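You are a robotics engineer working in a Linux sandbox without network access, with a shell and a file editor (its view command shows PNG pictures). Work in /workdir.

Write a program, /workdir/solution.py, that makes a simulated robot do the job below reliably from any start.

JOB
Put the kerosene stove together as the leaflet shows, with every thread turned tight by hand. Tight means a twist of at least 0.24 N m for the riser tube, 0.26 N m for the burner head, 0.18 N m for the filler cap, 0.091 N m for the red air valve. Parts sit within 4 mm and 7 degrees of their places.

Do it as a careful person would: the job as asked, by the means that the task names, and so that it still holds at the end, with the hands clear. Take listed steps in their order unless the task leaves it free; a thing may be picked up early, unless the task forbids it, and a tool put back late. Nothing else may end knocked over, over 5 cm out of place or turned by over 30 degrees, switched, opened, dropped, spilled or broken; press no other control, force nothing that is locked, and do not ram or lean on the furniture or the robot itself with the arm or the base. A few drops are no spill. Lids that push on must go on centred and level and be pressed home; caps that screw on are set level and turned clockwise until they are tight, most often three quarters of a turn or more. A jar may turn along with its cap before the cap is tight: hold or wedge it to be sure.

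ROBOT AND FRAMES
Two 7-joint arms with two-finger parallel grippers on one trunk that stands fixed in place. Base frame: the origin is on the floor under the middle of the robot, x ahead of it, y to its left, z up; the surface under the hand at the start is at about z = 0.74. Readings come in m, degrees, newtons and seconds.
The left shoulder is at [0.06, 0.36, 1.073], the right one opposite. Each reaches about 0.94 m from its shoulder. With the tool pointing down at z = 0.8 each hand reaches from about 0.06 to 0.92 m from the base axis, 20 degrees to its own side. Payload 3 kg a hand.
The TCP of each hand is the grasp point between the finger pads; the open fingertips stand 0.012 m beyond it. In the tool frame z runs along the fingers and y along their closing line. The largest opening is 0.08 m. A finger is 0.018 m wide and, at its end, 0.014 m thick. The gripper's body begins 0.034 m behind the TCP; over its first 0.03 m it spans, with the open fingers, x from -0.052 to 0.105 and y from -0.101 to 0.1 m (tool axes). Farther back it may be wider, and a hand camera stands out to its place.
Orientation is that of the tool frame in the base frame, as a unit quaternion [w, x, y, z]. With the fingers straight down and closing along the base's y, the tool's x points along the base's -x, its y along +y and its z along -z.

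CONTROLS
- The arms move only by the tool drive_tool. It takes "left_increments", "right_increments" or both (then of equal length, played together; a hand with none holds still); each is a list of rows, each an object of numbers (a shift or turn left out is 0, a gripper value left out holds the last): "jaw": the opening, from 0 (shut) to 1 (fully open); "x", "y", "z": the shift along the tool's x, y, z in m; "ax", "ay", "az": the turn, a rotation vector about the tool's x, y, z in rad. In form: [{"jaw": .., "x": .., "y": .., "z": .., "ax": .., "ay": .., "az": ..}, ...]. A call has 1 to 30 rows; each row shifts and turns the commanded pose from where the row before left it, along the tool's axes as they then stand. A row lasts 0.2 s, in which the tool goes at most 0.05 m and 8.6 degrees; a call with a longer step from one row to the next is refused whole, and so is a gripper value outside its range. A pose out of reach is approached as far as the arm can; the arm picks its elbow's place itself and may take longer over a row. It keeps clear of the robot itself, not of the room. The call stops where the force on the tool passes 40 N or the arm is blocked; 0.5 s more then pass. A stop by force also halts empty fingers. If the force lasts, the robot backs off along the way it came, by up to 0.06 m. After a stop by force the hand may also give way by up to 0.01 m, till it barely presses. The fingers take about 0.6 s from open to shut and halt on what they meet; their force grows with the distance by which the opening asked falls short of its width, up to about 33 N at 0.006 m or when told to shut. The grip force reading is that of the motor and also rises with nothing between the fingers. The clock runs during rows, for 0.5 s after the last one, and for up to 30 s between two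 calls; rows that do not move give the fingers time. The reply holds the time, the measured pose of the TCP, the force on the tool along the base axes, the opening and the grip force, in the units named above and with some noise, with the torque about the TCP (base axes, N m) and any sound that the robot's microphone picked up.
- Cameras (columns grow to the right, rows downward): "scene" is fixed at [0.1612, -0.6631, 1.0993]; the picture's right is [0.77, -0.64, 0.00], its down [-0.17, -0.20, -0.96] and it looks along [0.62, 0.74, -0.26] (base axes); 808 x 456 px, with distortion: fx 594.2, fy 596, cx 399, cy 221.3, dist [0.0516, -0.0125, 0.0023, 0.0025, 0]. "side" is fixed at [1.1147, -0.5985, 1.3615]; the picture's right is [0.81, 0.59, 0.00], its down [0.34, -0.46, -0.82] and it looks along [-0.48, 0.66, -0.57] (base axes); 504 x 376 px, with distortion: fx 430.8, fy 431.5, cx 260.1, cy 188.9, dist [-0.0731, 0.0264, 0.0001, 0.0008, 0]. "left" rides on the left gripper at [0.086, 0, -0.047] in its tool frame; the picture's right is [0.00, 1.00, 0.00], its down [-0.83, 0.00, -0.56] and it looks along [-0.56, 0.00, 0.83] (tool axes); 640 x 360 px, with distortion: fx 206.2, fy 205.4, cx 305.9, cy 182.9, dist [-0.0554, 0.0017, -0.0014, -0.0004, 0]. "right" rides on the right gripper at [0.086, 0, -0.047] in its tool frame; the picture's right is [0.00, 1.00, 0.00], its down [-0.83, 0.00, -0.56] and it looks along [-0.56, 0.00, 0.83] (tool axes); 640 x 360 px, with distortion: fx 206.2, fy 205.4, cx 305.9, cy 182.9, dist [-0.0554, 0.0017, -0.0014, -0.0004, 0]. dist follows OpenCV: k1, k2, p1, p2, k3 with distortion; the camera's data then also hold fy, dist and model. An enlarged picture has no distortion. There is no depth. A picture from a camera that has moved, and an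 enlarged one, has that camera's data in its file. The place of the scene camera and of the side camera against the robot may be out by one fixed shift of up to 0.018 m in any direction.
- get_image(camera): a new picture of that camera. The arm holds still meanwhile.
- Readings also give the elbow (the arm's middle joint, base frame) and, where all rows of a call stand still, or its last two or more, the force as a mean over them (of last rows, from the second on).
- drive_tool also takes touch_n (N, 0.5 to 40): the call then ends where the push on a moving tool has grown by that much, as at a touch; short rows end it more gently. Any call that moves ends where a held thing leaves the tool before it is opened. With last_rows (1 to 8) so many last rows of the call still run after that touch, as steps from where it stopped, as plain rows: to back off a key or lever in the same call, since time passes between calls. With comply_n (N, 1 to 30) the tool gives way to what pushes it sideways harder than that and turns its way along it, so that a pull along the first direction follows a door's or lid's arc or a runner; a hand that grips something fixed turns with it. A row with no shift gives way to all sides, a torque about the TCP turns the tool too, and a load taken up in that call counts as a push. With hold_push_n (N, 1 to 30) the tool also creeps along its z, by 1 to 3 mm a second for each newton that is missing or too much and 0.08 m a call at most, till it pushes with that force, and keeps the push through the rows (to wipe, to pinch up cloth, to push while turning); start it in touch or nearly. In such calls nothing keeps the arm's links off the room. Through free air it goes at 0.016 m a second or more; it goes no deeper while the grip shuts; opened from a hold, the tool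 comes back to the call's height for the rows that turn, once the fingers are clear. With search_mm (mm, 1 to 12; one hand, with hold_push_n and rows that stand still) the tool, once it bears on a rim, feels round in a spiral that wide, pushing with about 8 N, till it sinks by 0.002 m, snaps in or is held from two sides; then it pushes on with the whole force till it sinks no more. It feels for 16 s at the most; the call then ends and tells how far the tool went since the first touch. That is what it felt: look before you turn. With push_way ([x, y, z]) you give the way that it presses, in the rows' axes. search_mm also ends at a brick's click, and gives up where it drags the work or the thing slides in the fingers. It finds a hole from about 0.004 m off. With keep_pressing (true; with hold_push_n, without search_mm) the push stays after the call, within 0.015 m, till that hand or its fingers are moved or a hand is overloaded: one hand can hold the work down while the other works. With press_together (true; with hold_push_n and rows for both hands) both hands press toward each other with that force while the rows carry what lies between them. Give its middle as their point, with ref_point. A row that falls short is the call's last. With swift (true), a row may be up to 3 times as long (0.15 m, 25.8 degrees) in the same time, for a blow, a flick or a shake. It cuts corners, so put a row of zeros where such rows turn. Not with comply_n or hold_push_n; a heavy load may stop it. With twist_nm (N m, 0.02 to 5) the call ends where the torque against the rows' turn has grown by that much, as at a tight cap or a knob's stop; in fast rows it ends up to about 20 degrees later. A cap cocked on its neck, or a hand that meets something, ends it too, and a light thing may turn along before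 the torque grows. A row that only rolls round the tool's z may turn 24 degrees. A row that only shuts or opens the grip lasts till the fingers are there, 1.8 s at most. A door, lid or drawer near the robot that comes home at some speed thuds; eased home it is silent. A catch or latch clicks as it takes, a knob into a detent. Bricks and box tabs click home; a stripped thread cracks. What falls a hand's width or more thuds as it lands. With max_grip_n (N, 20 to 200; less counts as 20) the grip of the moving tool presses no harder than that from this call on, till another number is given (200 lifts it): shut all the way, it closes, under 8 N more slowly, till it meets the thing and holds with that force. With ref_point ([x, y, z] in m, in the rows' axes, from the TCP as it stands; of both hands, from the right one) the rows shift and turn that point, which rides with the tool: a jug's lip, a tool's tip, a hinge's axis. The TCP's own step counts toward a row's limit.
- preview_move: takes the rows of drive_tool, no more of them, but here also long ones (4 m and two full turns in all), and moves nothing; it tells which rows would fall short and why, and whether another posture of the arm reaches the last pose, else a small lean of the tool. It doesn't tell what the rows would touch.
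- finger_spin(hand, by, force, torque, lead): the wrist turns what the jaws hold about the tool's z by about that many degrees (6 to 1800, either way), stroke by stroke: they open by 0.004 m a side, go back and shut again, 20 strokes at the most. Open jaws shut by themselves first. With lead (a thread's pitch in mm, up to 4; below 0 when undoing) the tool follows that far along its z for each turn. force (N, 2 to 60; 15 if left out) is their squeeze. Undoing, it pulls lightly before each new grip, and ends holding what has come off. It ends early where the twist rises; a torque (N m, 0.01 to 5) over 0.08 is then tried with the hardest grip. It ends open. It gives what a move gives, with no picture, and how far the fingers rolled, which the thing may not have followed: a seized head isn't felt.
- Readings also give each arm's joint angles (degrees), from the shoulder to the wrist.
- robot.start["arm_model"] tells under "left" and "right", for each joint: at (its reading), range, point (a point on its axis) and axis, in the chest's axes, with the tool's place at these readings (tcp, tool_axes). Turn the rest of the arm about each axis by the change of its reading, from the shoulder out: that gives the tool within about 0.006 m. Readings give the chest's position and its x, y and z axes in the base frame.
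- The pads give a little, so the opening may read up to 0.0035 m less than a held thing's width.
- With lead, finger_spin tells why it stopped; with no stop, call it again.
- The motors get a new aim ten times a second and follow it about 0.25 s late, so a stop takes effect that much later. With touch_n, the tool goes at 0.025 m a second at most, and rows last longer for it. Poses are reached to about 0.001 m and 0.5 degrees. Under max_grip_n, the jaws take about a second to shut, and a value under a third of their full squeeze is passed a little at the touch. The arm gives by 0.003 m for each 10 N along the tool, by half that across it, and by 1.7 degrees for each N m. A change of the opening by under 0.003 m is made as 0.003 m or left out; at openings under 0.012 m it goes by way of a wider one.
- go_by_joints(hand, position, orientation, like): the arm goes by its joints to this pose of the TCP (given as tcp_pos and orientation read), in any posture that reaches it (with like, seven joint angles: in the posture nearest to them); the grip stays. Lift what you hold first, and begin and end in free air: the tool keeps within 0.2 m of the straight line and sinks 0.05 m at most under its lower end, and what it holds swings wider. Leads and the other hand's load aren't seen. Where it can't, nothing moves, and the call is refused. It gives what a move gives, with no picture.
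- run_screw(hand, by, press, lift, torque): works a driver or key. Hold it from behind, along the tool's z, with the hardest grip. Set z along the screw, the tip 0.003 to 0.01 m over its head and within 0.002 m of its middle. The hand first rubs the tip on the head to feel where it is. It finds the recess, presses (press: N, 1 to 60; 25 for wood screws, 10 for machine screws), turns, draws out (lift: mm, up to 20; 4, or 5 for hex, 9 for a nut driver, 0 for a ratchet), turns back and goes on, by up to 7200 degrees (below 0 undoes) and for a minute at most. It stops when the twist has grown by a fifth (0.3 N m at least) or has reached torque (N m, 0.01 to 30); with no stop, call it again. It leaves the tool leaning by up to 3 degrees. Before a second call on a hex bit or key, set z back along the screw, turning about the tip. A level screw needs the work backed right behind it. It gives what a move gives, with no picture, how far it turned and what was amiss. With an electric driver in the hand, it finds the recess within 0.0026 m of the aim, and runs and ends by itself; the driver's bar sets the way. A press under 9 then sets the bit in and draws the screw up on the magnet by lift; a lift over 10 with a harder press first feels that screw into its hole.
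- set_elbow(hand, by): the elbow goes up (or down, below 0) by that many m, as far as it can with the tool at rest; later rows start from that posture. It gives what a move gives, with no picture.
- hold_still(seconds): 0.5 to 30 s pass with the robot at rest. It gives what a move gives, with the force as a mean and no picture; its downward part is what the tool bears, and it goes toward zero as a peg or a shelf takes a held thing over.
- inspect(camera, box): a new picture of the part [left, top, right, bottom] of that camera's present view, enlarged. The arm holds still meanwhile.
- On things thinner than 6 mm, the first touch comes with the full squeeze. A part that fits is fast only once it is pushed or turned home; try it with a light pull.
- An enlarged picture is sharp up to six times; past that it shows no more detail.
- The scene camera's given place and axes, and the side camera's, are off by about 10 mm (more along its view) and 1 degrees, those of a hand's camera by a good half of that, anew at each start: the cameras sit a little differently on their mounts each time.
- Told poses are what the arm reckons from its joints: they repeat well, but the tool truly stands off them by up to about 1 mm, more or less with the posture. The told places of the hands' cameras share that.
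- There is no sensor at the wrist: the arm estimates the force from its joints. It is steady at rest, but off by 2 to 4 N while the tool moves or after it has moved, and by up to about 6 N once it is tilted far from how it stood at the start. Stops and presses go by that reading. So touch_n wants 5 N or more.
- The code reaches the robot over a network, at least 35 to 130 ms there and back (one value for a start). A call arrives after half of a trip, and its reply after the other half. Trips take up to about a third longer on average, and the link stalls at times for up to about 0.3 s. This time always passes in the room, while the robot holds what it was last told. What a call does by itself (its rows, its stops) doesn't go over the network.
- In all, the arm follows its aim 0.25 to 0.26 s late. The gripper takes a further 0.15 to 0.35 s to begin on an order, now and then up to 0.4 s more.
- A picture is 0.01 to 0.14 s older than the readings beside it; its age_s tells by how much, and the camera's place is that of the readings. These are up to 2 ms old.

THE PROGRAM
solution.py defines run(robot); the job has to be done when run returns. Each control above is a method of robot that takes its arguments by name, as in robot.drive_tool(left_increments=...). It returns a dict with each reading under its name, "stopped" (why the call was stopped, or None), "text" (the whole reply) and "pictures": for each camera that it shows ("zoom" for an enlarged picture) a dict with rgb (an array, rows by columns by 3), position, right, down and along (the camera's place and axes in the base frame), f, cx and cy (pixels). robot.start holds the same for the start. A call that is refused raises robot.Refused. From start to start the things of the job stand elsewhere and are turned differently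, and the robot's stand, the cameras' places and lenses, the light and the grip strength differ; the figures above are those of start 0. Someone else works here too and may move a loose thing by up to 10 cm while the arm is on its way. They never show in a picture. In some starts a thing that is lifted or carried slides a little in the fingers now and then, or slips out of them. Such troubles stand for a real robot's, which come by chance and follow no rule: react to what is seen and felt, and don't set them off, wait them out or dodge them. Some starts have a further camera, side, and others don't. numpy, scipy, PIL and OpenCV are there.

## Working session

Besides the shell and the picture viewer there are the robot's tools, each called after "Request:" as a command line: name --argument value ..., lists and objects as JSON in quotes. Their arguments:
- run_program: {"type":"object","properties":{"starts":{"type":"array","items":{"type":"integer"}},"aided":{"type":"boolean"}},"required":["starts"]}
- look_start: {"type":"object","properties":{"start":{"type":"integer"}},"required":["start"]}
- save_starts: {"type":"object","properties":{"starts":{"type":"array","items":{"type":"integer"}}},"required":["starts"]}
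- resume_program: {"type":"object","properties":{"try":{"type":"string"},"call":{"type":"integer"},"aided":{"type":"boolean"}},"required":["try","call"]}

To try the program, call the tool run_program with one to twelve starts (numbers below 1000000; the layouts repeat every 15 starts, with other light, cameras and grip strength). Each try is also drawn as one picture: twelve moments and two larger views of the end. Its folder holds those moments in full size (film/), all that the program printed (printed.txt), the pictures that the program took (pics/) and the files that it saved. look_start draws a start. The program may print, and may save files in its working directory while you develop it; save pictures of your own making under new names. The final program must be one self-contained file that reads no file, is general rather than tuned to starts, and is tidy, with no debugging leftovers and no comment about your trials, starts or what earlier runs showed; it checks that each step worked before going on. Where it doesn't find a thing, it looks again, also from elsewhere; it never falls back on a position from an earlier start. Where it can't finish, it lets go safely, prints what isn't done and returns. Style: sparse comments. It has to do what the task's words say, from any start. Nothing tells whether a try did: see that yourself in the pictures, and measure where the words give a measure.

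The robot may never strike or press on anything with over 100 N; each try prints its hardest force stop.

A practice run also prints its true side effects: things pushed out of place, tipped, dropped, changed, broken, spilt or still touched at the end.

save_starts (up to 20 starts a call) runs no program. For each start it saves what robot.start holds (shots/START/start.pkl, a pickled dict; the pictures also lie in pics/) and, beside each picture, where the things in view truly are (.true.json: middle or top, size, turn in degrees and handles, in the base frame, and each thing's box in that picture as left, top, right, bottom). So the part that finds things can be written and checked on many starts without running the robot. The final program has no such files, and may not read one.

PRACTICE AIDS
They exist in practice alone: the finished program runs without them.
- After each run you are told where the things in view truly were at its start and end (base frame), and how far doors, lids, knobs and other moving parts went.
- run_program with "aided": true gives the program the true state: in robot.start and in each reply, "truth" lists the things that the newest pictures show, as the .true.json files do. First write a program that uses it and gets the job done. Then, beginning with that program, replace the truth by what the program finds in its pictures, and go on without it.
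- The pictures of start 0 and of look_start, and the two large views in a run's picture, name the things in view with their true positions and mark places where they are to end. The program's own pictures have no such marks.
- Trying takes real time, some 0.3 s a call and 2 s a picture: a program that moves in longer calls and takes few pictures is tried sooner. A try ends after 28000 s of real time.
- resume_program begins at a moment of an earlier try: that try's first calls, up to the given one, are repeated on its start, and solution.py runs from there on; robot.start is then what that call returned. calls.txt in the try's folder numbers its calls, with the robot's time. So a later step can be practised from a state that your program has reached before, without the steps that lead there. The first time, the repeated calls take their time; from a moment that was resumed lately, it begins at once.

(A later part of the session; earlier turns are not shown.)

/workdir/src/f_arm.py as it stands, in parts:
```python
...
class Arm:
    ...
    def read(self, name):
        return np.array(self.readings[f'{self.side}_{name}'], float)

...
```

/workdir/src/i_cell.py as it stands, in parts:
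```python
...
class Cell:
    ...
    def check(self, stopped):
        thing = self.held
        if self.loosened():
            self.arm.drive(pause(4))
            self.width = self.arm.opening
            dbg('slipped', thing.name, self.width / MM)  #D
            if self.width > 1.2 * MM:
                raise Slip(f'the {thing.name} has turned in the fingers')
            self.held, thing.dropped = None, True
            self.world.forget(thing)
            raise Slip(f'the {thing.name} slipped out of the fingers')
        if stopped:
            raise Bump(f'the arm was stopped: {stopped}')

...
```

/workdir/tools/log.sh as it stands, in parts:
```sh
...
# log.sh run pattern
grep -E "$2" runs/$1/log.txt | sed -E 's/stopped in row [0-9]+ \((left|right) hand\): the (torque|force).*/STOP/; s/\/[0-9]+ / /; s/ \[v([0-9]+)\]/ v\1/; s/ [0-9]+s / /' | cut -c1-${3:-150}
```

View /workdir/view/m1.png

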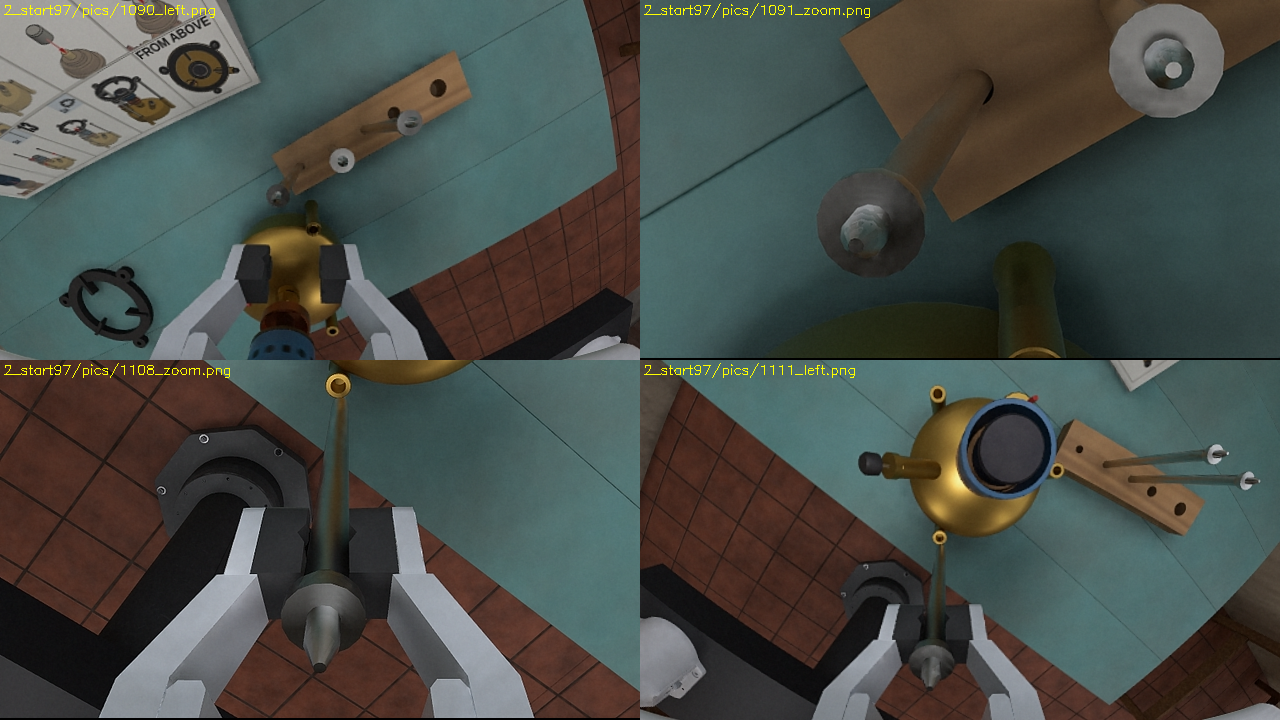

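```bash
cd /workdir; cat tools/log.sh; for d in runs/02[5-9]_* runs/032_*; do [ -f $d/log.txt ] && grep -H "slipped [a-z]" $d/log.txt | grep -v MISHAP | sed 's#runs/##; s#/log.txt##' | awk '{printf "%s %s %s %s %s| ", $1,$4,$5,$6,$7} END{if(NR)print ""}'; done; ls -d runs/02[5-9]_* runs/032_* | wc -l
```

```text
#!/bin/bash
# log.sh run pattern
grep -E "$2" runs/$1/log.txt | sed -E 's/stopped in row [0-9]+ \((left|right) hand\): the (torque|force).*/STOP/; s/\/[0-9]+ / /; s/ \[v([0-9]+)\]/ v\1/; s/ [0-9]+s / /' | cut -c1-${3:-150}
025_start49:#415 riser tube 0.0 | 025_start49:#437 riser tube 0.0 | 025_start49:#1265 pan ring 0.0 | 
028_start51:#958 pan ring 0.0 | 028_start51:#980 pan ring 0.0 | 
028_start61:#457 riser tube 0.0 | 028_start61:#504 riser tube 0.0 | 028_start61:#524 riser tube 0.0 | 028_start61:#546 riser tube 0.0 | 
029_start60:#518 riser tube 0.0 | 
029_start61:#105 spirit cup 0.0 | 029_start61:#968 pan ring 0.0 | 
029_start62:#262 air valve 11.2 | 
029_start66:#983 pan ring 0.0 | 
029_start71:#931 leg 1 0.0 | 
029_start72:#181 inner flame cap 0.0| 029_start72:#450 air valve 0.0 | 
029_start74:#267 air valve 10.9 | 029_start74:#269 air valve 0.0 | 
032_start93:#852 outer flame cap 0.0| 032_start93:#906 wind guard 0.0 | 
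42
```

```bash
cd /workdir; for s in 75 76 77 78 79 80 81 82 84 85 86; do echo "== $s"; grep "CHAOS\|GAVE UP\|MISHAP" runs/031_start$s/log.txt | sed 's/[0-9]*s\/[0-9]* //; s/MISHAP the //; s/ tank \[.*//; s/slipped out of the fingers/slip/' | grep -v " slip $" | cut -c1-90 | tr '\n' '|'; echo; done
```

```text
== 75
#410 CHAOS plunger [882.07 -123.94 881.33]|#421 plunger cannot be reached |#426 plunger cannot be reached |#431 plunger cannot be reached |#431 GAVE UP plunger [(970, -172, 752, 90)] |#511 CHAOS riser tube [669.56 -85.31 913.3 ]|#628 riser tube is not where it should be |#803 grip on the riser tube failed |#825 grip on the riser tube failed |#825 GAVE UP riser tube [(314, 1217, 13, 90)] |
== 76
#115 CHAOS strainer [653.38 57.85 881.15]|#337 strainer is not to be seen |#435 strainer is not to be seen |#533 strainer is not to be seen |#533 GAVE UP strainer [(582, 251, 755, 163)] |#579 CHAOS filler cap [733.92 -8.63 897.86]|#820 CHAOS air valve [715.41 39.45 939.06]|#1041 CHAOS riser tube [674.69 -7.08 974.57]|#1089 MISHAP something on the table has moved |#1135 MISHAP something on the table has moved |#1179 MISHAP something on the table has moved |#1179 GAVE UP riser tube [(595, -277, 753, 90)] |
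== 77
#445 CHAOS riser tube [708.47 49.06 922.32]|#672 riser tube does not go onto its seat |#746 riser tube does not go onto its seat |#761 riser tube is not where it should be |#761 GAVE UP riser tube [(663, 252, 753, 90)] |
== 78
#400 CHAOS plunger [816.52 49.3 891.09]|#535 fingers met something beside the plunger |#535 plunger cannot be reached |#549 plunger cannot be reached |#549 GAVE UP plunger [(883, -143, 752, 90)] |#604 CHAOS riser tube [730.82 -291.97 969.62]|#747 riser tube cannot be reached |#959 riser tube is not to be seen |#1049 riser tube is not to be seen |#1049 GAVE UP riser tube [(987, -736, 13, 90)] |
== 79
#145 arm was stopped: stopped in row 2 (left hand): the arm was blocked; the commanded pos|#661 CHAOS riser tube [716.25 16.29 897.88]|#1146 CHAOS wind guard [677.91 -81.28 980.67]|#1259 CHAOS leg 2 [770.68 317.74 929.72]|#1290 leg 2 cannot be reached |#1296 leg 2 cannot be reached |#1301 leg 2 cannot be reached |#1301 GAVE UP leg 2 [(745, 181, 868, 0), (827, 353, 746, 89), (828, -194, 828, 0)] |#1375 CHAOS pan ring [839.61 403.12 987.62]|#1419 pan ring is not to be seen down on its seat |#1662 pan ring is not to be seen down on its seat |#1844 pan ring is not to be seen down on its seat |#1844 GAVE UP pan ring [(694, 261, 904, 48)] |
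== 80
#92 spirit cup cannot be reached |#110 spirit cup cannot be reached |#128 spirit cup cannot be reached |#197 pan ring cannot be reached |#255 CHAOS strainer [649.75 40.77 882.14]|#376 strainer cannot be reached |#540 strainer cannot be reached |#702 strainer cannot be reached |#702 GAVE UP strainer [(434, 116, 10, 75)] |#885 CHAOS filler cap [657.62 36.96 899.47]|#1006 filler cap cannot be reached |#1176 filler cap cannot be reached |#1364 filler cap is not where it should be |#1364 GAVE UP filler cap [(791, -1692, 17, 90)] |#1582 air valve is not to be seen down on its seat |#1726 grip on the air valve failed |#1776 air valve is not to be seen down on its seat |#1776 GAVE UP air valve [(642, 17, 844, 2)] |#1792 CHAOS plunger [780.09 -219.58 955.69]|#1808 tank cannot be moved aside |#1808 tank cannot be moved aside |#1808 tank cannot be moved aside |#1808 GAVE UP plunger [(770, 0, 752, 90)] |#1995 spirit cup cannot be reached |#2029 spirit cup is not where it should be |#2067 spirit cup cannot be reached |#2067 GAVE UP spirit cup [(647, 249, 746, 180)] |#2327 CHAOS wind guard [700.27 9.99 978.14]|#2477 CHAOS leg 2 [694.85 -11.98 1047.41]|#2606 leg 2 is not to be seen down on its seat |#2642 spirit cup cannot be reached |#2690 GAVE UP leg 2 [(768, 83, 868, 0), (684, 503, 746, 89), (797, -328, 828, 0)] |#2729 CHAOS leg 3 [748.84 -153.8 923.33]|#2740 leg 3 cannot be reached |#2745 leg 3 cannot be reached |#2750 leg 3 cannot be reached |#2750 GAVE UP leg 3 [(768, 83, 868, 0), (684, 503, 746, 89), (787, -74, 746, 89)] |#2816 pan ring does not go onto its seat |#2828 pan ring cannot be reached |#2836 pan ring cannot be reached |#2836 GAVE UP pan ring [(789, 335, 747, 0)] |
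== 81
#154 CHAOS strainer [689.34 151.41 888.15]|#233 CHAOS filler cap [726.24 -18.76 899.78]|#794 CHAOS riser tube [676.15 -206.33 899.33]|#1124 CHAOS inner flame cap [614.71 183.52 934.72]|#1135 inner flame cap cannot be reached |#1140 inner flame cap cannot be reached |#1145 inner flame cap cannot be reached |#1145 GAVE UP inner flame cap [(576, 121, 747, 0)] |#1200 CHAOS wind guard [752.99 -73.34 976.31]|#1231 fingers met something beside the wind guard |#1240 wind guard is not where it should be |#1339 CHAOS leg 1 [616.6 10.96 927.17]|#1383 leg 1 is not where it should be |#1632 CHAOS pan ring [689.93 170.53 987.15]|#1652 MISHAP something on the table has moved |#1668 MISHAP something on the table has moved |#1675 pan ring cannot be reached |#1675 GAVE UP pan ring [(642, 194, 789, 29)] |
== 82
#278 CHAOS strainer [666.41 155.11 902.55]|#343 strainer is not where it should be |#362 strainer is not where it should be |#376 strainer is not where it should be |#376 GAVE UP strainer [(853, 263, 759, 157)] |#398 grip on the filler cap failed |#404 MISHAP something on the table has moved |#582 MISHAP there is no room to turn the air valve |#592 MISHAP there is no room to turn the air valve |#600 MISHAP there is no room to turn the air valve |#600 GAVE UP air valve [(639, 486, 746, 90)] |#667 CHAOS riser tube [688.88 184.63 923.27]|#1037 CHAOS inner flame cap [703.31 -157.18 957.13]|#1109 CHAOS outer flame cap [659.16 327.64 969.13]|#1340 CHAOS pan ring [781.21 398.76 988.01]|
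== 84
#289 CHAOS filler cap [732.51 185.26 904.92]|#774 CHAOS spirit cup [663.6 169.01 907.46]|#976 CHAOS inner flame cap [643.66 106.87 955.35]|#1064 CHAOS outer flame cap [632.36 68.41 967.85]|#1130 CHAOS wind guard [651.83 84.75 976.41]|#1238 CHAOS leg 2 [787.63 1.47 925.59]|#1250 leg 2 cannot be reached |#1256 leg 2 cannot be reached |#1262 leg 2 cannot be reached |#1262 GAVE UP leg 2 [(586, 54, 868, 0), (689, 15, 746, 89), (801, -94, 828, 0)] |#1327 CHAOS pan ring [696.69 242.85 987.04]|#1518 pan ring is not to be seen down on its seat |#1691 pan ring is not to be seen down on its seat |#1815 pan ring cannot be reached |#1815 GAVE UP pan ring [(615, 117, 922, 48)] |
== 85
#111 CHAOS strainer [673.51 -36.92 882.1 ]|#147 MISHAP something on the table has moved |#337 filler cap does not go onto its seat |#405 filler cap does not go onto its seat |#475 filler cap is not to be seen down on its seat |#475 GAVE UP filler cap [(729, 122, 859, 7)] |#510 CHAOS air valve [701.33 262.74 908.52]|#543 air valve has turned in the fingers |#573 grip on the air valve failed |#580 air valve is not where it should be |#607 tank has moved |#607 GAVE UP air valve [(728, 126, 899, 0)] |#716 CHAOS riser tube [733.94 230.65 939.34]|#746 riser tube cannot be reached |#770 riser tube cannot be reached |#794 riser tube cannot be reached |#794 GAVE UP riser tube [(955, 7, 753, 90)] |
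== 86
#259 CHAOS air valve [653.13 45.64 877.37]|#456 air valve is not to be seen |#544 air valve is not to be seen |#628 air valve is not to be seen |#628 GAVE UP air valve [(1157, -67, 6, 90)] |#847 CHAOS spirit cup [732.58 -290.22 908.69]|#1148 CHAOS outer flame cap [741.34 -70.79 961.65]|#1264 CHAOS wind guard [682.39 -170.55 979.99]|#1332 CHAOS leg 1 [813.11 -228.18 927.34]|#1533 CHAOS leg 3 [649.16 -72. 1008.72]|#1702 leg 3 cannot be reached |#1873 grip on the leg 3 failed |#1887 fingers met something beside the leg 3 |#1887 GAVE UP leg 3 [(753, -128, 868, 1), (761, 24, 868, 0), (142, -134, 52, 89)] |#1908 CHAOS pan ring [755.52 38.3 988.61]|#2088 pan ring is not to be seen down on its seat |#2279 pan ring does not go onto its seat |#2329 pan ring is not to be seen down on its seat |#2329 GAVE UP pan ring [(706, -64, 905, 58)] |
```

```bash
cd /workdir; cat > /tmp/sl.py <<'E'
import glob,re
for f in sorted(glob.glob('runs/02[0-9]_*/log.txt')+glob.glob('runs/032_*/log.txt')):
    L=open(f).read().split('\n'); g=None
    for i,l in enumerate(L):
        m=re.match(r'#(\d+) (\d+)s/\d+ (\w+)(.*)',l)
        if not m: continue
        if m[3]=='gripped': g=(int(m[1]),int(m[2]),i)
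        if m[3]=='slipped' and g:
            nxt=next((x for x in L[i+1:i+12] if 'blob' in x and m[4].strip()[:5] in x),'')
            print(f[5:16],m[4].strip(),'calls',int(m[1])-g[0],'dt',int(m[2])-g[1],[x.split()[2] for x in L[g[2]+1:i]][-3:],re.sub(r'.*\(\'','',nxt)[-50:])
E
python3 /tmp/sl.py; cat dev/offline.py
```

```text
023_start46 air valve 0.0 calls 4 dt 7 ['STOP'] air valve', 1.79, ([650.85, 91.38, 747.5 ]), 1) 
024_start45 air valve 2.7 calls 2 dt 3 [] 
025_start49 riser tube 0.0 calls 2 dt 2 ['STOP'] ser tube', 1.54, ([640.47, -149.34, 751.96]), 89) 
025_start49 riser tube 0.0 calls 4 dt 7 ['STOP'] ser tube', 1.57, ([707.37, -144.8 , 751.46]), 90) 
025_start49 pan ring 0.0 calls 4 dt 8 ['STOP'] pan ring', 1.92, ([794.67, 209.58, 746.24]), 0) 
028_start51 pan ring 0.0 calls 3 dt 5 ['STOP'] pan ring', 1.84, ([750.27, 286.43, 746.17]), 1) 
028_start51 pan ring 0.0 calls 4 dt 8 ['STOP', 'STOP'] 
028_start61 riser tube 0.0 calls 5 dt 8 ['STOP'] ser tube', 1.54, ([736.98, -107.93, 751.46]), 90) 
028_start61 riser tube 0.0 calls 2 dt 4 ['STOP'] ser tube', 1.62, ([739.45, -105.02, 751.27]), 90) 
028_start61 riser tube 0.0 calls 3 dt 4 ['STOP'] riser tube', 1.67, ([802.14, -88. , 752.1 ]), 90) 
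028_start61 riser tube 0.0 calls 5 dt 11 ['STOP'] 
029_start60 riser tube 0.0 calls 3 dt 4 ['STOP'] ser tube', 1.57, ([633.69, -180.39, 751.41]), 92) 
029_start61 spirit cup 0.0 calls 4 dt 6 ['STOP'] spirit cup', 1.82, ([824.31, -58.94, 743.01]), 1) 
029_start61 pan ring 0.0 calls 2 dt 3 ['STOP'] pan ring', 1.91, ([785.9 , 305.32, 746.84]), 0) 
029_start62 air valve 11.2 calls 17 dt 33 ['inserted', 'STOP', 'searched'] air valve', 1.67, ([715.99, 286.41, 749.27]), 1) 
029_start66 pan ring 0.0 calls 9 dt 13 ['in', 'MISHAP', 'STOP'] 
029_start71 leg 1 0.0 calls 4 dt 6 ['STOP'] leg 1', 1.53, ([833.24, -342.92, 825.25]), 3) 
029_start72 inner flame cap 0.0 calls 4 dt 5 ['STOP']  flame cap', 1.72, ([851.21, -50.72, 746.67]), 0) 
029_start72 air valve 0.0 calls 17 dt 28 ['above', 'STOP', 'inserted'] air valve', 1.71, ([941.49, -71.83, 745.56]), 90) 
029_start74 air valve 10.9 calls 17 dt 26 ['tank', 'above', 'inserted'] 
029_start74 air valve 0.0 calls 19 dt 29 ['slipped', 'MISHAP', 'STOP'] 
032_start93 outer flame cap 0.0 calls 3 dt 4 ['STOP'] er flame cap', 1.81, ([641.45, 6.06, 750.82]), 0) 
032_start93 wind guard 0.0 calls 5 dt 8 ['STOP'] wind guard', 1.76, ([676.8 , -97.27, 755.1 ]), 0) 
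exec(open('/workdir/tools/lib.py').read())
import time
NAMES={'stove tank':'tank','fuel strainer':'strainer','pump plunger':'plunger','copper spirit cup':'cup','inner flame cap':'inner_cap','outer flame cap':'outer_cap','wind guard':'guard','pan ring':'ring','filler cap':'filler_cap','red air valve':'valve','riser tube':'riser','burner head':'burner'}
def truth(s):
    out={}
    for f in glob.glob(f'/workdir/shots/{s}/pics/*.true.json'):
        for t in json.load(open(f))['things']: out[(t['name'],tuple(t['centre']))]=t
    return list(out.values())
class FakeRobot:
    def __init__(s,n): s.start=pickle.load(open(f'/workdir/shots/{n}/start.pkl','rb'))
def make_job(n,seed=0):
    rng=np.random.default_rng(seed*100+n)
    job=Job(FakeRobot(n)); w=job.world; tr=truth(n)
    for t in tr:
        if t['name'] in NAMES:
            th=getattr(w,NAMES[t['name']]); m=th.model
            rest=min(th.rests,key=lambda T:abs(np.arccos(np.clip(T[2,2],-1,1))/DEG-t['tilt']))
            T=spin(t['yaw']*DEG if t['tilt']<20 else rng.uniform(0,6.28))@rest
            th.T=shifted(T,(np.array(t['centre'])-apply(T,(m.low+m.high)/2))*[1,1,0]+EZ*TABLE)
    legs=[t for t in tr if t['name']=='stove leg']; a=legs[0]['yaw']*DEG
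    p=np.mean([t['centre'] for t in legs],0)
    if len(legs)<3: print('legs missing',n)
    w.block.T=pose([*(p+bearing(a)*0.055)[:2],TABLE])@spin(a)
    for l,s in zip(w.legs,SLOTS): l.T=w.block.T@s
    w.leaflet.T=pose([0.975,0.05,TABLE])
    w.top=np.array([(0.551,-.65),(0.551,.65),(1.25,.65),(1.25,-.65)])
    for t in w.things:
        if t.T is None: print('missing',n,t.name)
    return job
def from_ck(path,n=0):
    g=dict(globals()); exec(open('/workdir/dev/probe.py').read().split('def load(')[1].split('def resume')[0].join(['def load(','']),g); g['CALLS']=[0]
    return g['load'](None.__class__ and type('R',(),dict(start={}))(),path)
```

```bash
cd /workdir; cat dev/t_job.py tools/par.sh tools/lib.py; cat src/e_kin.py
```

```text
exec(open('/workdir/dev/offline.py').read())
LOG=[]
def dbg(*a,**k):
    if a[0] in('make way','shift','MISHAP'): LOG.append(' '.join(str(x.round().astype(int).tolist() if isinstance(x,np.ndarray) else x) for x in a).replace("'",''))
print=lambda *a,_p=print,**k: _p(*a,**k) if k else None
def goto(self,q):
    arm=self.arm; load=apply(self.grip,self.held.model.cloud) if self.held else np.zeros((1,3))
    route(arm,q,Relief(self.world.cloud(self.held)),load); put(arm,q)
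def put(arm,q):
    T=arm.chain.forward(q[None])[0][0]; r=arm.readings
    r[f'{arm.side}_joint angles']=q/DEG; r[f'{arm.side}_tcp_pos']=T[:3,3]; r[f'{arm.side}_orientation']=np.roll(Rotation.from_matrix(T[:3,:3]).as_quat(),1)
def amove(arm,goal,*a,**k):
    q,ok=arm.chain.follow(goal[None],arm.q[None]); put(arm,q[0])
Arm.move=amove; Arm.calibrate=lambda a:True
def jaw(arm,o): arm.readings[f'{arm.side}_opening']=o
Arm.jaw=jaw
def take(self,thing,tr):
    self.use(tr.arm); thing.T=tr.source; g=tr.source@tr.grasp.G
    self.reach(shifted(g,backing(g)*STAND_OFF),tr.pick); put(tr.arm,tr.pick); tr.arm.jaw(tr.grasp.width)
    thing.attach(None); self.held,self.grasp,self.width,self.grip=thing,tr.grasp,tr.grasp.width,inv(tr.grasp.G); self.last=tr
def release(self,T):
    self.arm.move(T@inv(self.grip)); self.held.T=T; self.held=None; self.arm.jaw(ajar(self.width)); self.arm.move(shifted(self.arm.T,backing(self.arm.T)*STAND_OFF))
def set_down(self,goal,near):
    t=self.held; self.reach(shifted(goal@inv(self.grip),EZ*.03),near); release(self,goal)
    rest=min(t.rests,key=lambda T:abs(np.arccos(T[2,2])-np.arccos(np.clip(t.T[2,2],-1,1))))
    up=unit(t.T[2,:3]*[1,1,0] if abs(rest[2,2])<.99 else EX)*norm(rest[2,:2])+EZ*rest[2,2]
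    T=turned(t.T,swing(t.T[:3,:3]@up,EZ),t.T[:3,3]); t.T=pose([*T[:2,3],TABLE+rest[2,3]],T[:3,:3])
    LOG.append(f'relay {t.name} {self.arm.side[0]}{self.last.cost:.1f} to {goal[:2,3].round(2)} tilt {np.arccos(np.clip(goal[2,2],-1,1))/DEG:.0f}')
def drag(self,thing,tr): self.take(thing,tr); release(self,tr.goal)
def place(self,step):
    tr=self.fetch(step); self.reach(tr.goal@lift(step.depth+.03)@inv(self.grip),tr.place); release(self,tr.goal@lift(-step.travel)); step.part.attach(self.world.tank)
    if tr.cost>1.5 or step.part.name=="air valve": LOG.append(f'({step.part.name} {tr.cost:.1f}/{tr.grasp.pitch/DEG:.0f})')
def tighten(self,step):
    p,s=self.plan_strokes(step); self.use(p.arm); self.reach(shifted(p.source@p.grasp.G,EZ*.045),p.pick)
    if s<3: LOG.append(f'({step.part.name} stroke {s/DEG:.0f})')
Cell.withdraw=lambda s,w: s.arm.move(shifted(s.arm.T,w)); Cell.travel=goto; Cell.take=take; Cell.set_down=set_down; Cell.drag=drag; Job.place=place; Job.tighten=tighten; Cell.survey=lambda *a:None; Workshop.study_tank=lambda s:None; Job.check_fit=lambda *a:None; World.forget=lambda *a:None
_p=Job.persist; Job.persist=lambda s,*a,tries=0:_p(s,*a,tries=2)
if __name__=='__main__':
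  for n in map(int,sys.argv[1:]):
    job=make_job(n%15,n//15); t0=time.time(); LOG.clear()
    if n%15==6: job.world.tank.T=turned(job.world.tank.T,-EY*5*DEG,np.array([.551,0,.754]))
    job.work()
    print(n,'OK' if len(job.finished)==len(job.steps) else 'FAILED',round(time.time()-t0),'; '.join(LOG),flush=True)
#!/bin/bash
# par.sh script args...: runs the script on two cores, half of the arguments each
export OMP_NUM_THREADS=1 OPENBLAS_NUM_THREADS=1; s=$1; shift; A=(); B=(); i=0
for x in "$@"; do if ((i++%2)); then B+=($x); else A+=($x); fi; done
timeout ${TMO:-550} python3 $s "${A[@]}" > /tmp/a.txt 2>&1 & timeout ${TMO:-550} python3 $s "${B[@]}" > /tmp/b.txt 2>&1; wait; cat /tmp/a.txt /tmp/b.txt
import pickle,sys,os,glob,json
sys.path.insert(0,'/workdir/tools')
from montage import mont
def load_src(g,upto='z'):
    for f in sorted(glob.glob('/workdir/src/*.py')):
        if os.path.basename(f)[0]<=upto: exec(compile(open(f).read(),f,'exec'),g)
load_src(globals(),os.environ.get('UPTO','y'))
np.set_printoptions(precision=2,suppress=True,linewidth=170)
def shots(run):
    S=pickle.load(open(f'{run}/shots.pkl','rb'))
    for s in S:
        if s['rgb'].ndim<3: s['rgb']=cv2.imdecode(s['rgb'],1)
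    return S
def overlay(view,things,others=(),k=1,crop=None,gamma=0.75,spacing=4):
    im=(255*(view.rgb[:,:,::-1]/255.)**gamma).astype('uint8')
    im=cv2.resize(im,None,fx=k,fy=k,interpolation=cv2.INTER_CUBIC); allp=[]
    for i,(m,T) in enumerate(things):
        _,px,_=outline(view,m,T,[t for j,t in enumerate(things) if j!=i]+list(others),spacing); allp.append(px)
        for u,v in (px+0.5)*k-0.5: cv2.circle(im,(int(round(u*4)),int(round(v*4))),4,[(255,0,255),(0,255,0),(0,255,255)][i%3],-1,cv2.LINE_AA,2)
    if crop:
        px=allp[0]
        if len(px)==0: return cv2.resize(im,(crop,crop))
        c=((px.min(0)+px.max(0))/2+0.5)*k; w=int(np.ptp(px,axis=0).max()*k*1.15)+8
        im=cv2.resize(cv2.getRectSubPix(im,(w,w),(float(c[0]),float(c[1]))),(crop,crop),interpolation=cv2.INTER_AREA)
    return im
def cropped(view,things,size=380,others=(),gamma=0.75):
    _,px,_=outline(view,*things[0])
    k=1 if len(px)==0 else float(np.clip(size/(np.ptp(px,axis=0).max()*1.15+4),0.5,6))
    return overlay(view,things,others,k,size,gamma,spacing=max(1.5,9/k))
def param_fit(items,p,sig,widths=(4,3,2,1.3,1,1),say=True):
    """items(p) -> list of (view, camT, model, T, others); p dict of params; sig dict of prior sigmas"""
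    keys=list(sig); p0=dict(p); p=dict(p)
    def geom(p,fix=None):
        out=[]
        for n,(view,camT,model,T,others) in enumerate(items(p)):
            view.T=camT
            step=fix[n][0] if fix else 4*view.pixel_size(apply(T,model.solids[0].centre))
            P,tg,ow,keep=model.edges(apply(inv(T),view.eye),step)
            P=apply(T,P); px=view.project(P)
            if fix:
                out.append(px[fix[n][1]] if len(px)==len(fix[n][1]) else None); continue
            keep=keep&view.inside(px)
            keep[keep]=~hidden(P[keep]+0.15e-3*ow[keep]@T[:3,:3].T,view.eye,[(model,T),*others])
            al=unit(view.project(P[keep]+1e-4*tg[keep]@T[:3,:3].T)-px[keep])
            out.append((step,keep,px[keep],al[:,::-1]*[1,-1],view))
        return out
    for w in widths:
        G=geom(p); cr=[g[4].crossings(g[2],g[3],3*w+1) if len(g[2]) else (np.zeros((0,3)),)*2 for g in G]
        off=np.concatenate([c[0] for c in cr]); st=np.concatenate([c[1] for c in cr]); J=[]
        for k in keys:
            e=sig[k]*1e-4; q=dict(p); q[k]+=e
            J.append(np.concatenate([((a-g[2])*g[3]).sum(1)/e if a is not None else np.zeros(len(g[2])) for a,g in zip(geom(q,G),G)]))
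        J=np.array(J).T; K=np.diag([1/sig[k]**2 for k in keys]); dr=np.array([p[k]-p0[k] for k in keys]); x=np.zeros(len(keys))
        for _ in range(6):
            L=st*np.exp(-.5*((off-(J@x)[:,None])/w)**2); L/=L.sum(1,keepdims=True)+.25
            H=.3/w**2*(J.T*L.sum(1))@J+K; x=np.linalg.solve(H,.3/w**2*J.T@(L*off).sum(1)-K@dr)
        for k,d in zip(keys,x): p[k]+=d
    sd=np.sqrt(np.diag(np.linalg.inv(H)))
    qs=[(c[1]*np.exp(-.5*(c[0]/1.2)**2)).max(1).mean() if len(c[0]) else 0 for c in cr]
    if say: print(', '.join(f'{k}={p[k]:.2f}'+(f'({s:.1f})' if s>0.15 else '') for k,s in zip(keys,sd))); print('q',np.array(qs))
    geom(p)
    return p
def shots2(run):
    run=run if '/' in str(run) else glob.glob(f'/workdir/runs/{int(run):03d}_*')[0]
    S=[]
    with open(f'{run}/shots.pk','rb') as f:
        while True:
            try: S.append(pickle.load(f))
            except EOFError: break
    for s in S: s['rgb']=cv2.imdecode(s['rgb'],1)
    return S
dbg=lambda *a,**k: print(*a)
def loadview(p):
    d=pickle.load(open(p,'rb')); T=d['T']
    v=View(dict(rgb=d['rgb'],right=T[:3,0],down=T[:3,1],along=T[:3,2],position=T[:3,3],f=d['f'][0],fy=d['f'][1],cx=d['c'][0],cy=d['c'][1],dist=d['dist']))
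    v.T=T; v.tool=d['tool']; v.table_tone=d['tone']; v.blinds=[(hand_in_view(round(d['opening'],4)),v.tool)]
    return v,d
TRUTH=lambda t: None


# ---------------------------------------------------------------- the arm's kinematics

DOWN = np.diag([-1.0, 1.0, -1.0])
EASY_POSTURE = np.array([0, 35, 0, 90, 0, 60, -45]) * DEG
POSTURE_WEIGHT = np.array([0.0, 0.0, 1.0, 0.0, 0.5, 0.0, 0.0])

# balls that fill the forearm: from the wrist toward the elbow, along the wrist's axis, toward the hand, and their radius
FOREARM = np.array([(0, -10, 0, 44), (0, 35, 0, 44), (0, 85, 0, 44), (0, 0, 44, 44), (55, 88, 0, 38), (110, 78, 0, 38),
                    (165, 50, 0, 46), (215, 10, 0, 54), (270, 0, 0, 56), (330, 0, 0, 62)]) * MM
UNDERSIDE = np.array([np.sin(a) * bearing(b) - np.cos(a) * EZ for a, n in ((0, 1), (0.7, 7), (1.4, 11))
                      for b in np.arange(n) * 2 * np.pi / n])


def aimed(yaw, pitch=0.0):
    """Tool axes, fingers down. The camera faces `yaw`; a positive pitch leans the fingers that way."""
    return rot(EZ * yaw) @ DOWN @ rot(-EY * pitch)


class Chain:
    """The joints of one arm. All methods take many postures at once."""

    def __init__(self, told, chest):
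        self.zero = np.array(told['at']) * DEG
        self.points = apply(chest, told['point'])
        self.axes = unit(told['axis']) @ chest[:3, :3].T
        self.tool = chest @ pose(told['tcp'], Rotation.from_matrix(np.array(told['tool_axes']).T).as_matrix())
        self.low, self.high = np.array(told['range']).T * DEG + np.array([[4 * DEG], [-4 * DEG]])
        self.low[[3, 5]] = np.maximum(self.low[[3, 5]], [29 * DEG, 12 * DEG])  # stay off the stretched elbow and wrist
        self.shoulder = self.points[1]

    def may_reach(self, goals):
        """A quick test by the length of the arm."""
        wrist = apply(inv(self.tool), self.points[4])
        shoulder = np.einsum('...ji,...j->...i', goals[..., :3, :3], self.shoulder - goals[..., :3, 3])
        span = np.hypot(norm(shoulder[..., :2]) - norm(wrist[:2]), shoulder[..., 2] - wrist[2])
        return span < norm(self.points[[1, 4]] - self.points[3]).sum()

    def forward(self, q):
        """Tool poses, and the points and axes of the joints."""
        R, p = np.tile(np.eye(3), (len(q), 1, 1)), np.zeros((len(q), 3))
        points, axes = [], []
        for k, (point, axis) in enumerate(zip(self.points, self.axes)):
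            points.append(p + R @ point)
            axes.append(R @ axis)
            K, a = np.cross(np.eye(3), axis), (q[:, k] - self.zero[k])[:, None, None]
            R = R @ (np.eye(3) + np.sin(a) * K + (1 - np.cos(a)) * (K @ K))
            p = points[-1] - R @ point
        T = np.tile(EYE, (len(q), 1, 1))
        T[:, :3, :3], T[:, :3, 3] = R, p
        return T @ self.tool, np.stack(points, 1), np.stack(axes, 1)

    def forearm(self, q):
        """Points on the underside of the forearm and the wrist."""
        _, points, axes = self.forward(q)
        inward = -np.sign(self.shoulder[1])  # the arms are mirror images
        frame = np.stack([axes[:, 4], inward * axes[:, 5], np.cross(axes[:, 5], axes[:, 6])], 1)
        frame[:, ::2] *= np.sign(((points[:, 3::3] - points[:, 5:6]) * frame[:, ::2]).sum(2, keepdims=True))
        centres = points[:, 5:6] + FOREARM[:, :3] @ frame
        return (centres[:, :, None] + FOREARM[:, 3, None, None] * UNDERSIDE).reshape(len(q), -1, 3)

    def follow(self, goals, q, rounds=25, ease=0.0):
        """Postures near q that reach the goals, and whether they do."""
        q = np.array(q)
        for k in range(rounds + 1):
            T, points, axes = self.forward(q)
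            miss = np.c_[goals[:, :3, 3] - T[:, :3, 3], 0.3 * rotvec(goals[:, :3, :3] @ T[:, :3, :3].transpose(0, 2, 1))]
            if k == rounds or (not ease and np.abs(miss).max() < 0.05 * MM):
                return q, norm(miss) < 0.7 * MM
            J = np.concatenate([np.cross(axes, T[:, None, :3, 3] - points), 0.3 * axes], 2)
            miss *= np.minimum(1, 0.1 / np.maximum(norm(miss), 1e-9))[:, None]
            crowded = np.maximum(self.low + 0.3 - q, 0) - np.maximum(q - self.high + 0.3, 0)
            wish = (POSTURE_WEIGHT * (EASY_POSTURE - q) + 6 * crowded) * ease * (k < rounds - 8)
            free = np.ones_like(q)
            for _ in range(2):
                Jf = J * free[..., None]
                rest = miss - np.einsum('nji,nj->ni', Jf, wish)
                push = np.linalg.solve(Jf.transpose(0, 2, 1) @ Jf + 1e-4 * np.eye(6), rest[..., None])
                step = (Jf @ push)[..., 0] + wish * free
                free = free * ~(((q <= self.low) & (step < 0)) | ((q >= self.high) & (step > 0)))
            q = np.clip(q + step * np.minimum(1, 0.35 / np.maximum(np.abs(step).max(1), 1e-9))[:, None], self.low, self.high)

    def solve(self, goals):
        """Easy postures for the goals, and whether they reach them."""
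        goals = np.asarray(goals)
        q = np.tile(EASY_POSTURE, (len(goals), 1))
        wrist = goals[:, :3, 3] - 0.2 * goals[:, :3, 2] - self.shoulder
        ahead = self.forward(q[:1])[0][0, :3, 3] - self.shoulder
        q[:, 0] += np.sign(self.axes[0, 2]) * wrap(heading(wrist.T) - heading(ahead))
        T, _, axes = self.forward(q)
        twist = Rotation.from_matrix(T[:, :3, :3].transpose(0, 2, 1) @ goals[:, :3, :3]).as_quat()
        q[:, 6] += wrap(2 * np.arctan2(twist[:, 2], twist[:, 3])) * np.sign(axes[0, 6] @ T[0, :3, 2])
        return self.follow(goals, np.clip(q, self.low, self.high), 32, 0.15)

    def strain(self, q):
        """Zero for a comfortable posture, about one at a joint's end."""
        slack = np.minimum(q - self.low, self.high - q)
        return (np.maximum(1 - slack / (22 * DEG), 0) ** 2).sum(-1)
```

```bash
cd /workdir; grep -n -A14 "CHAOS leg 2" runs/031_start79/log.txt | cut -c1-190; grep -n -A9 "CHAOS inner" runs/031_start81/log.txt | cut -c1-190;  grep -n -B1 -A12 "CHECKPOINT prepare" runs/031_start80/log.txt | cut -c1-190
```

```text
406:#1259 2015s/3046 CHAOS leg 2 [770.68 317.74 929.72] tank [699.55 257.23] 
407-#1260 2016s/3048 STOP drive_tool None heard: thud 
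408-#1263 2020s/3052 slipped leg 2 0.0 
409-#1263 2020s/3052 MISHAP the leg 2 slipped out of the fingers 
410-#1270 2026s/3058 blob [804.54 342.41] 111 None 
411-#1271 2026s/3059 blob [855.57 365.54] 60 None 
412-#1276 2032s/3065 blob [838.97 357.26] 25 None 
413-#1282 2040s/3073 blob [825.64 351.78] 566 None 
414-#1288 2046s/3080 measure leg 2 0.16 0.94 [-3.06 -15.84 -0.7 ] [831.92 -155.53 745.16] [v142]
415-#1289 2046s/3083 blob [820.83 348.06] 239 ('leg 2', 1.43, ([774.04, 325.04, 747.26]), 89) 
416-#1290 2046s/3084 blob [861.61 365.25] 33 None 
417-#1290 2046s/3084 MISHAP the leg 2 cannot be reached 
418-#1296 2057s/3092 blob [824.68 351.42] 178 ('leg 2', 1.51, ([794.02, 336.89, 744.46]), 89) 
419-#1296 2057s/3092 MISHAP the leg 2 cannot be reached 
420-#1301 2060s/3097 blob [824.44 350.99] 179 ('leg 2', 1.49, ([798.31, 338.55, 744.51]), 89) 
374:#1124 1847s/2857 CHAOS inner flame cap [614.71 183.52 934.72] tank [674.17 78.04] 
375-#1125 1848s/2858 STOP drive_tool None heard: thud 
376-#1128 1852s/2861 slipped inner flame cap 0.0 
377-#1128 1852s/2861 MISHAP the inner flame cap slipped out of the fingers 
378-#1135 1860s/2869 blob [575.1 117.89] 110 ('inner flame cap', 1.84, ([576.18, 118.95, 746.92]), 0) 
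379-#1135 1860s/2869 MISHAP the inner flame cap cannot be reached 
380-#1140 1864s/2874 blob [574.98 118.74] 107 ('inner flame cap', 1.83, ([576.05, 119.29, 746.71]), 0) 
381-#1140 1864s/2874 MISHAP the inner flame cap cannot be reached 
382-#1145 1867s/2878 blob [574.96 118.72] 109 ('inner flame cap', 1.82, ([576.06, 119.23, 746.81]), 0) 
383-#1145 1867s/2879 MISHAP the inner flame cap cannot be reached 
23-#55 74s/194 leaflet 271.71351585909724 [0.96 -0.05 0.74] 3.0 (([954.92, -36.04, 740.1 ]), 1.5804678880038048) 
24:#55 74s/194 CHECKPOINT prepare 
25-#61 87s/207 measure tank 0.6 0.91 [-1. 0.15 5.85] [691.46 -35.58 739.2 ] [v1]
26-#62 87s/209 study 0.61 0 [691.42 -35.7 739.5 ] 0.2 
27-#62 87s/223 take filler cap left 2.28 pitch -30 [1.6 0. 28.77] lean 30 30 goal [735. 180. 740.] 0 
28-#75 120s/250 measure filler cap 0.49 0.92 [-3.22 1.19 -2.36] [859.03 36.4 733.96] [v2]
29-#77 124s/253 at grasp [-0.07 0.31 -0.24] [0.5 -0.5 0.3] 
30-#78 126s/256 gripped 31.5 32.7 26.6 [1. -0.9 -0.5] 
31-#80 129s/262 REFUSED go_by_joints was refused: it found no way there; nothing moved 
32-#85 141s/289 in hand filler cap 0.45 0.45 [0.37 -0.13 -0.43] [0.24 0.52 0.14] [v3]
33-#87 145s/296 set down -2.1 [0.7 -0.2 1.3] 
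34-#92 151s/302 measure filler cap 0.56 0.93 [0. -0.48 -5.83] [734.64 179.78 734.17] [v4]
35-#92 151s/308 MISHAP the spirit cup cannot be reached 
36-#103 170s/327 blob [590.61 -193.85] 682 ('spirit cup', 1.78, ([592.15, -198.25, 740.88]), 1) 
```

```bash
cd /workdir; sed -n 1,23p runs/031_start80/log.txt | cut -c1-170; sed -n 36,62p runs/031_start80/log.txt | cut -c1-170; grep -h calibrated runs/03[12]_*/log.txt | awk '{$1="";$2="";$3="";print}' | sort -k2 -n | head -12
```

```text
#0 0s/0 CHECKPOINT calibrate 
#7 5s/10 calibrated left 0.53 [9.59 3.94 -12.07] [-0.22 -0.2 -0.15] 
#7 5s/10 CHECKPOINT calibrate 
#14 11s/20 calibrated right 0.49 [1.09 -3.77 1.26] [-0.54 -1.01 -0.35] 
#14 11s/20 CHECKPOINT survey 
#23 24s/32 leaflet 72.10349972569384 [0.95 -0.03 0.74] 0.0 (([954. , -44.24, 740. ]), 0.8247866456039084) 
#24 24s/45 blob [827.98 359.83] 1450 ('pan ring', 1.86, ([839.95, 359.97, 743.5 ]), 0) 
#25 24s/54 blob [860.7 34.17] 257 ('filler cap', 1.77, ([862.3 , 35.15, 752.32]), 0) 
#26 24s/61 blob [642.63 354.63] 149 ('strainer', 2.05, ([643.61, 355.52, 747.29]), 2) 
#27 24s/65 blob [568.76 337.44] 167 ('air valve', 1.65, ([569.15, 337.37, 744.88]), 89) 
#31 37s/72 leaflet 137.435700453585 [0.95 -0.05 0.74] 3.0 (([953.44, -40.2 , 740.03]), 1.1324103800965555) 
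#32 37s/91 blob [699.85 -54.21] 6985 ('tank', 1.83, ([692.13, -44.51, 792.07]), 0) 
#33 37s/97 blob [590.88 -193.74] 682 ('spirit cup', 1.78, ([592.15, -198.11, 740.5 ]), 1) 
#34 37s/104 blob [712.14 -270.75] 289 ('riser tube', 1.55, ([715.94, -266.81, 751.1 ]), 89) 
#35 37s/114 blob [907.28 -119.25] 197 ('outer flame cap', 1.8, ([907.54, -116.9 , 749.4 ]), 0) 
#36 37s/119 blob [805.02 -165.89] 15 None 
#46 61s/134 leaflet 201.29259023233317 [0.95 -0.05 0.74] 3.0 (([955.08, -41.88, 740.03]), 1.1301865489334098) 
#47 61s/147 blob [802.84 -362.34] 4729 ('block', 1.68, ([796.64, -338.02, 753.06]), 1) 
#48 61s/155 blob [610.47 -399.95] 1009 ('wind guard', 1.82, ([611.36, -392.9 , 755.45]), 0) 
#49 61s/169 blob [817.63 -512.73] 469 ('burner head', 1.74, ([805.88, -482.83, 770.03]), 2) 
#50 61s/181 blob [714.72 -418.52] 244 ('plunger', 1.9, ([708.04, -398.73, 772.06]), 0) 
#51 61s/188 blob [809.31 -161.5 ] 90 ('inner flame cap', 1.5, ([809.09, -159.99, 746.72]), 0) 
#55 74s/194 leaflet 271.71351585909724 [0.96 -0.05 0.74] 3.0 (([954.92, -36.04, 740.1 ]), 1.5804678880038048) 
#103 170s/327 blob [590.61 -193.85] 682 ('spirit cup', 1.78, ([592.15, -198.25, 740.88]), 1) 
#109 184s/338 measure tank 0.64 0.94 [0.79 2.88 -4.85] [692.12 -32.67 734.67] [v5]
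#110 184s/340 study 0.62 0 [692.16 -32.44 734.51] 0.0 
#110 184s/344 MISHAP the spirit cup cannot be reached 
#121 201s/360 blob [590.9 -193.59] 684 ('spirit cup', 1.8, ([592.37, -198.34, 740.72]), 1) 
#127 215s/374 measure tank 0.64 0.91 [0.1 0.08 0.3 ] [692.3 -32.37 734.81] [v6]
#128 215s/375 study 0.64 0 [692.28 -32.35 734.75] 0.1 
#128 215s/378 MISHAP the spirit cup cannot be reached 
#138 232s/396 blob [590.66 -194.2 ] 686 ('spirit cup', 1.78, ([592.21, -198.58, 740.53]), 1) 
#144 246s/410 measure tank 0.64 0.91 [-0.15 -0.09 -0.11] [692.1 -32.45 734.64] [v7]
#145 246s/411 study 0.63 0 [692.12 -32.43 734.67] 0.1 
#145 246s/424 make way outer flame cap ['tank'] 
#145 246s/426 shift tank [692.12 -32.43] [692.12 42.57] 0 [] 
#145 246s/426 take tank left 0.71 pitch 0 [0. 0. 94.] lean 0 0 goal [692.12 42.57 740. ] 0 
#152 263s/441 measure tank 0.66 0.91 [0.64 -2.43 0.28] [692.66 -34.83 734.95] [v8]
#155 269s/445 at grasp [-0.35 0.21 -0.09] [3. -0.9 -0.8] 
#156 270s/447 gripped 27.6 28.0 26.5 [3.2 -1.3 -1.1] 
#159 275s/455 lifted 5.1189663894531945 -0.11896638945330107 [1.2 -1.3 -14.3] 
#160 279s/461 dragged [-0.28 0.45 2.45] [1.9 -1.4 -15.4] 
#166 286s/469 measure tank 0.65 0.9 [0.45 -1.41 -4.82] [691.97 42.41 735.19] [v9]
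#166 286s/471 take outer flame cap right 2.66 pitch -50 [5.45 0. 29.46] lean 50 50 goal [690. -180. 740.] 0 
#178 314s/495 measure outer flame cap 0.85 0.89 [-1.71 0.43 4.22] [905.8 -116.42 740.12] [v10]
#180 317s/498 at grasp [-0.15 0.43 0.16] [-0.7 0.6 2.4] 
#181 319s/500 gripped 37.8 39.4 27.1 [-0.7 0.7 2.5] 
#190 335s/535 in hand outer flame cap 0.84 0.84 [0.27 0.01 -0.18] [-0.17 0.67 -0.2 ] [v11]
#192 339s/542 set down 0.8 [0.4 1.1 2.4] 
#197 344s/548 measure outer flame cap 0.87 0.8 [0.4 -0.99 0.51] [690.46 -180.01 740.51] [v12]
   left 0.43 [-6.19 0.16 -0.41] [-0.52 0.35 0. ]
   right 0.43 [1.65 -1.92 -2.68] [0.32 0.02 0.33]
   left 0.44 [-0.88 -3.92 -3.43] [-0.48 -0.15 -0.02]
   right 0.44 [-8.36 -0.8 6.67] [0.08 0.08 0.12]
   left 0.45 [5.67 -6.3 -5.68] [0.26 0.08 0. ]
   right 0.45 [-2.3 4.45 -0.51] [0.2 -0.24 0.22]
   left 0.46 [5.02 -0.38 -1.54] [-0.36 -0.34 -0.32]
   left 0.46 [5.94 -2.95 -8.28] [-0.45 0.06 -0.28]
   left 0.46 [6.16 -2.25 -14. ] [-0.55 0.21 -0.19]
   right 0.46 [-0.8 2.19 3.85] [-0.2 -0.31 0.43]
   right 0.46 [5.06 -4.24 -8.23] [-0.17 0.15 -0.22]
   right 0.46 [5.68 1.17 -11.47] [-1.05 0.03 -0.03]
```

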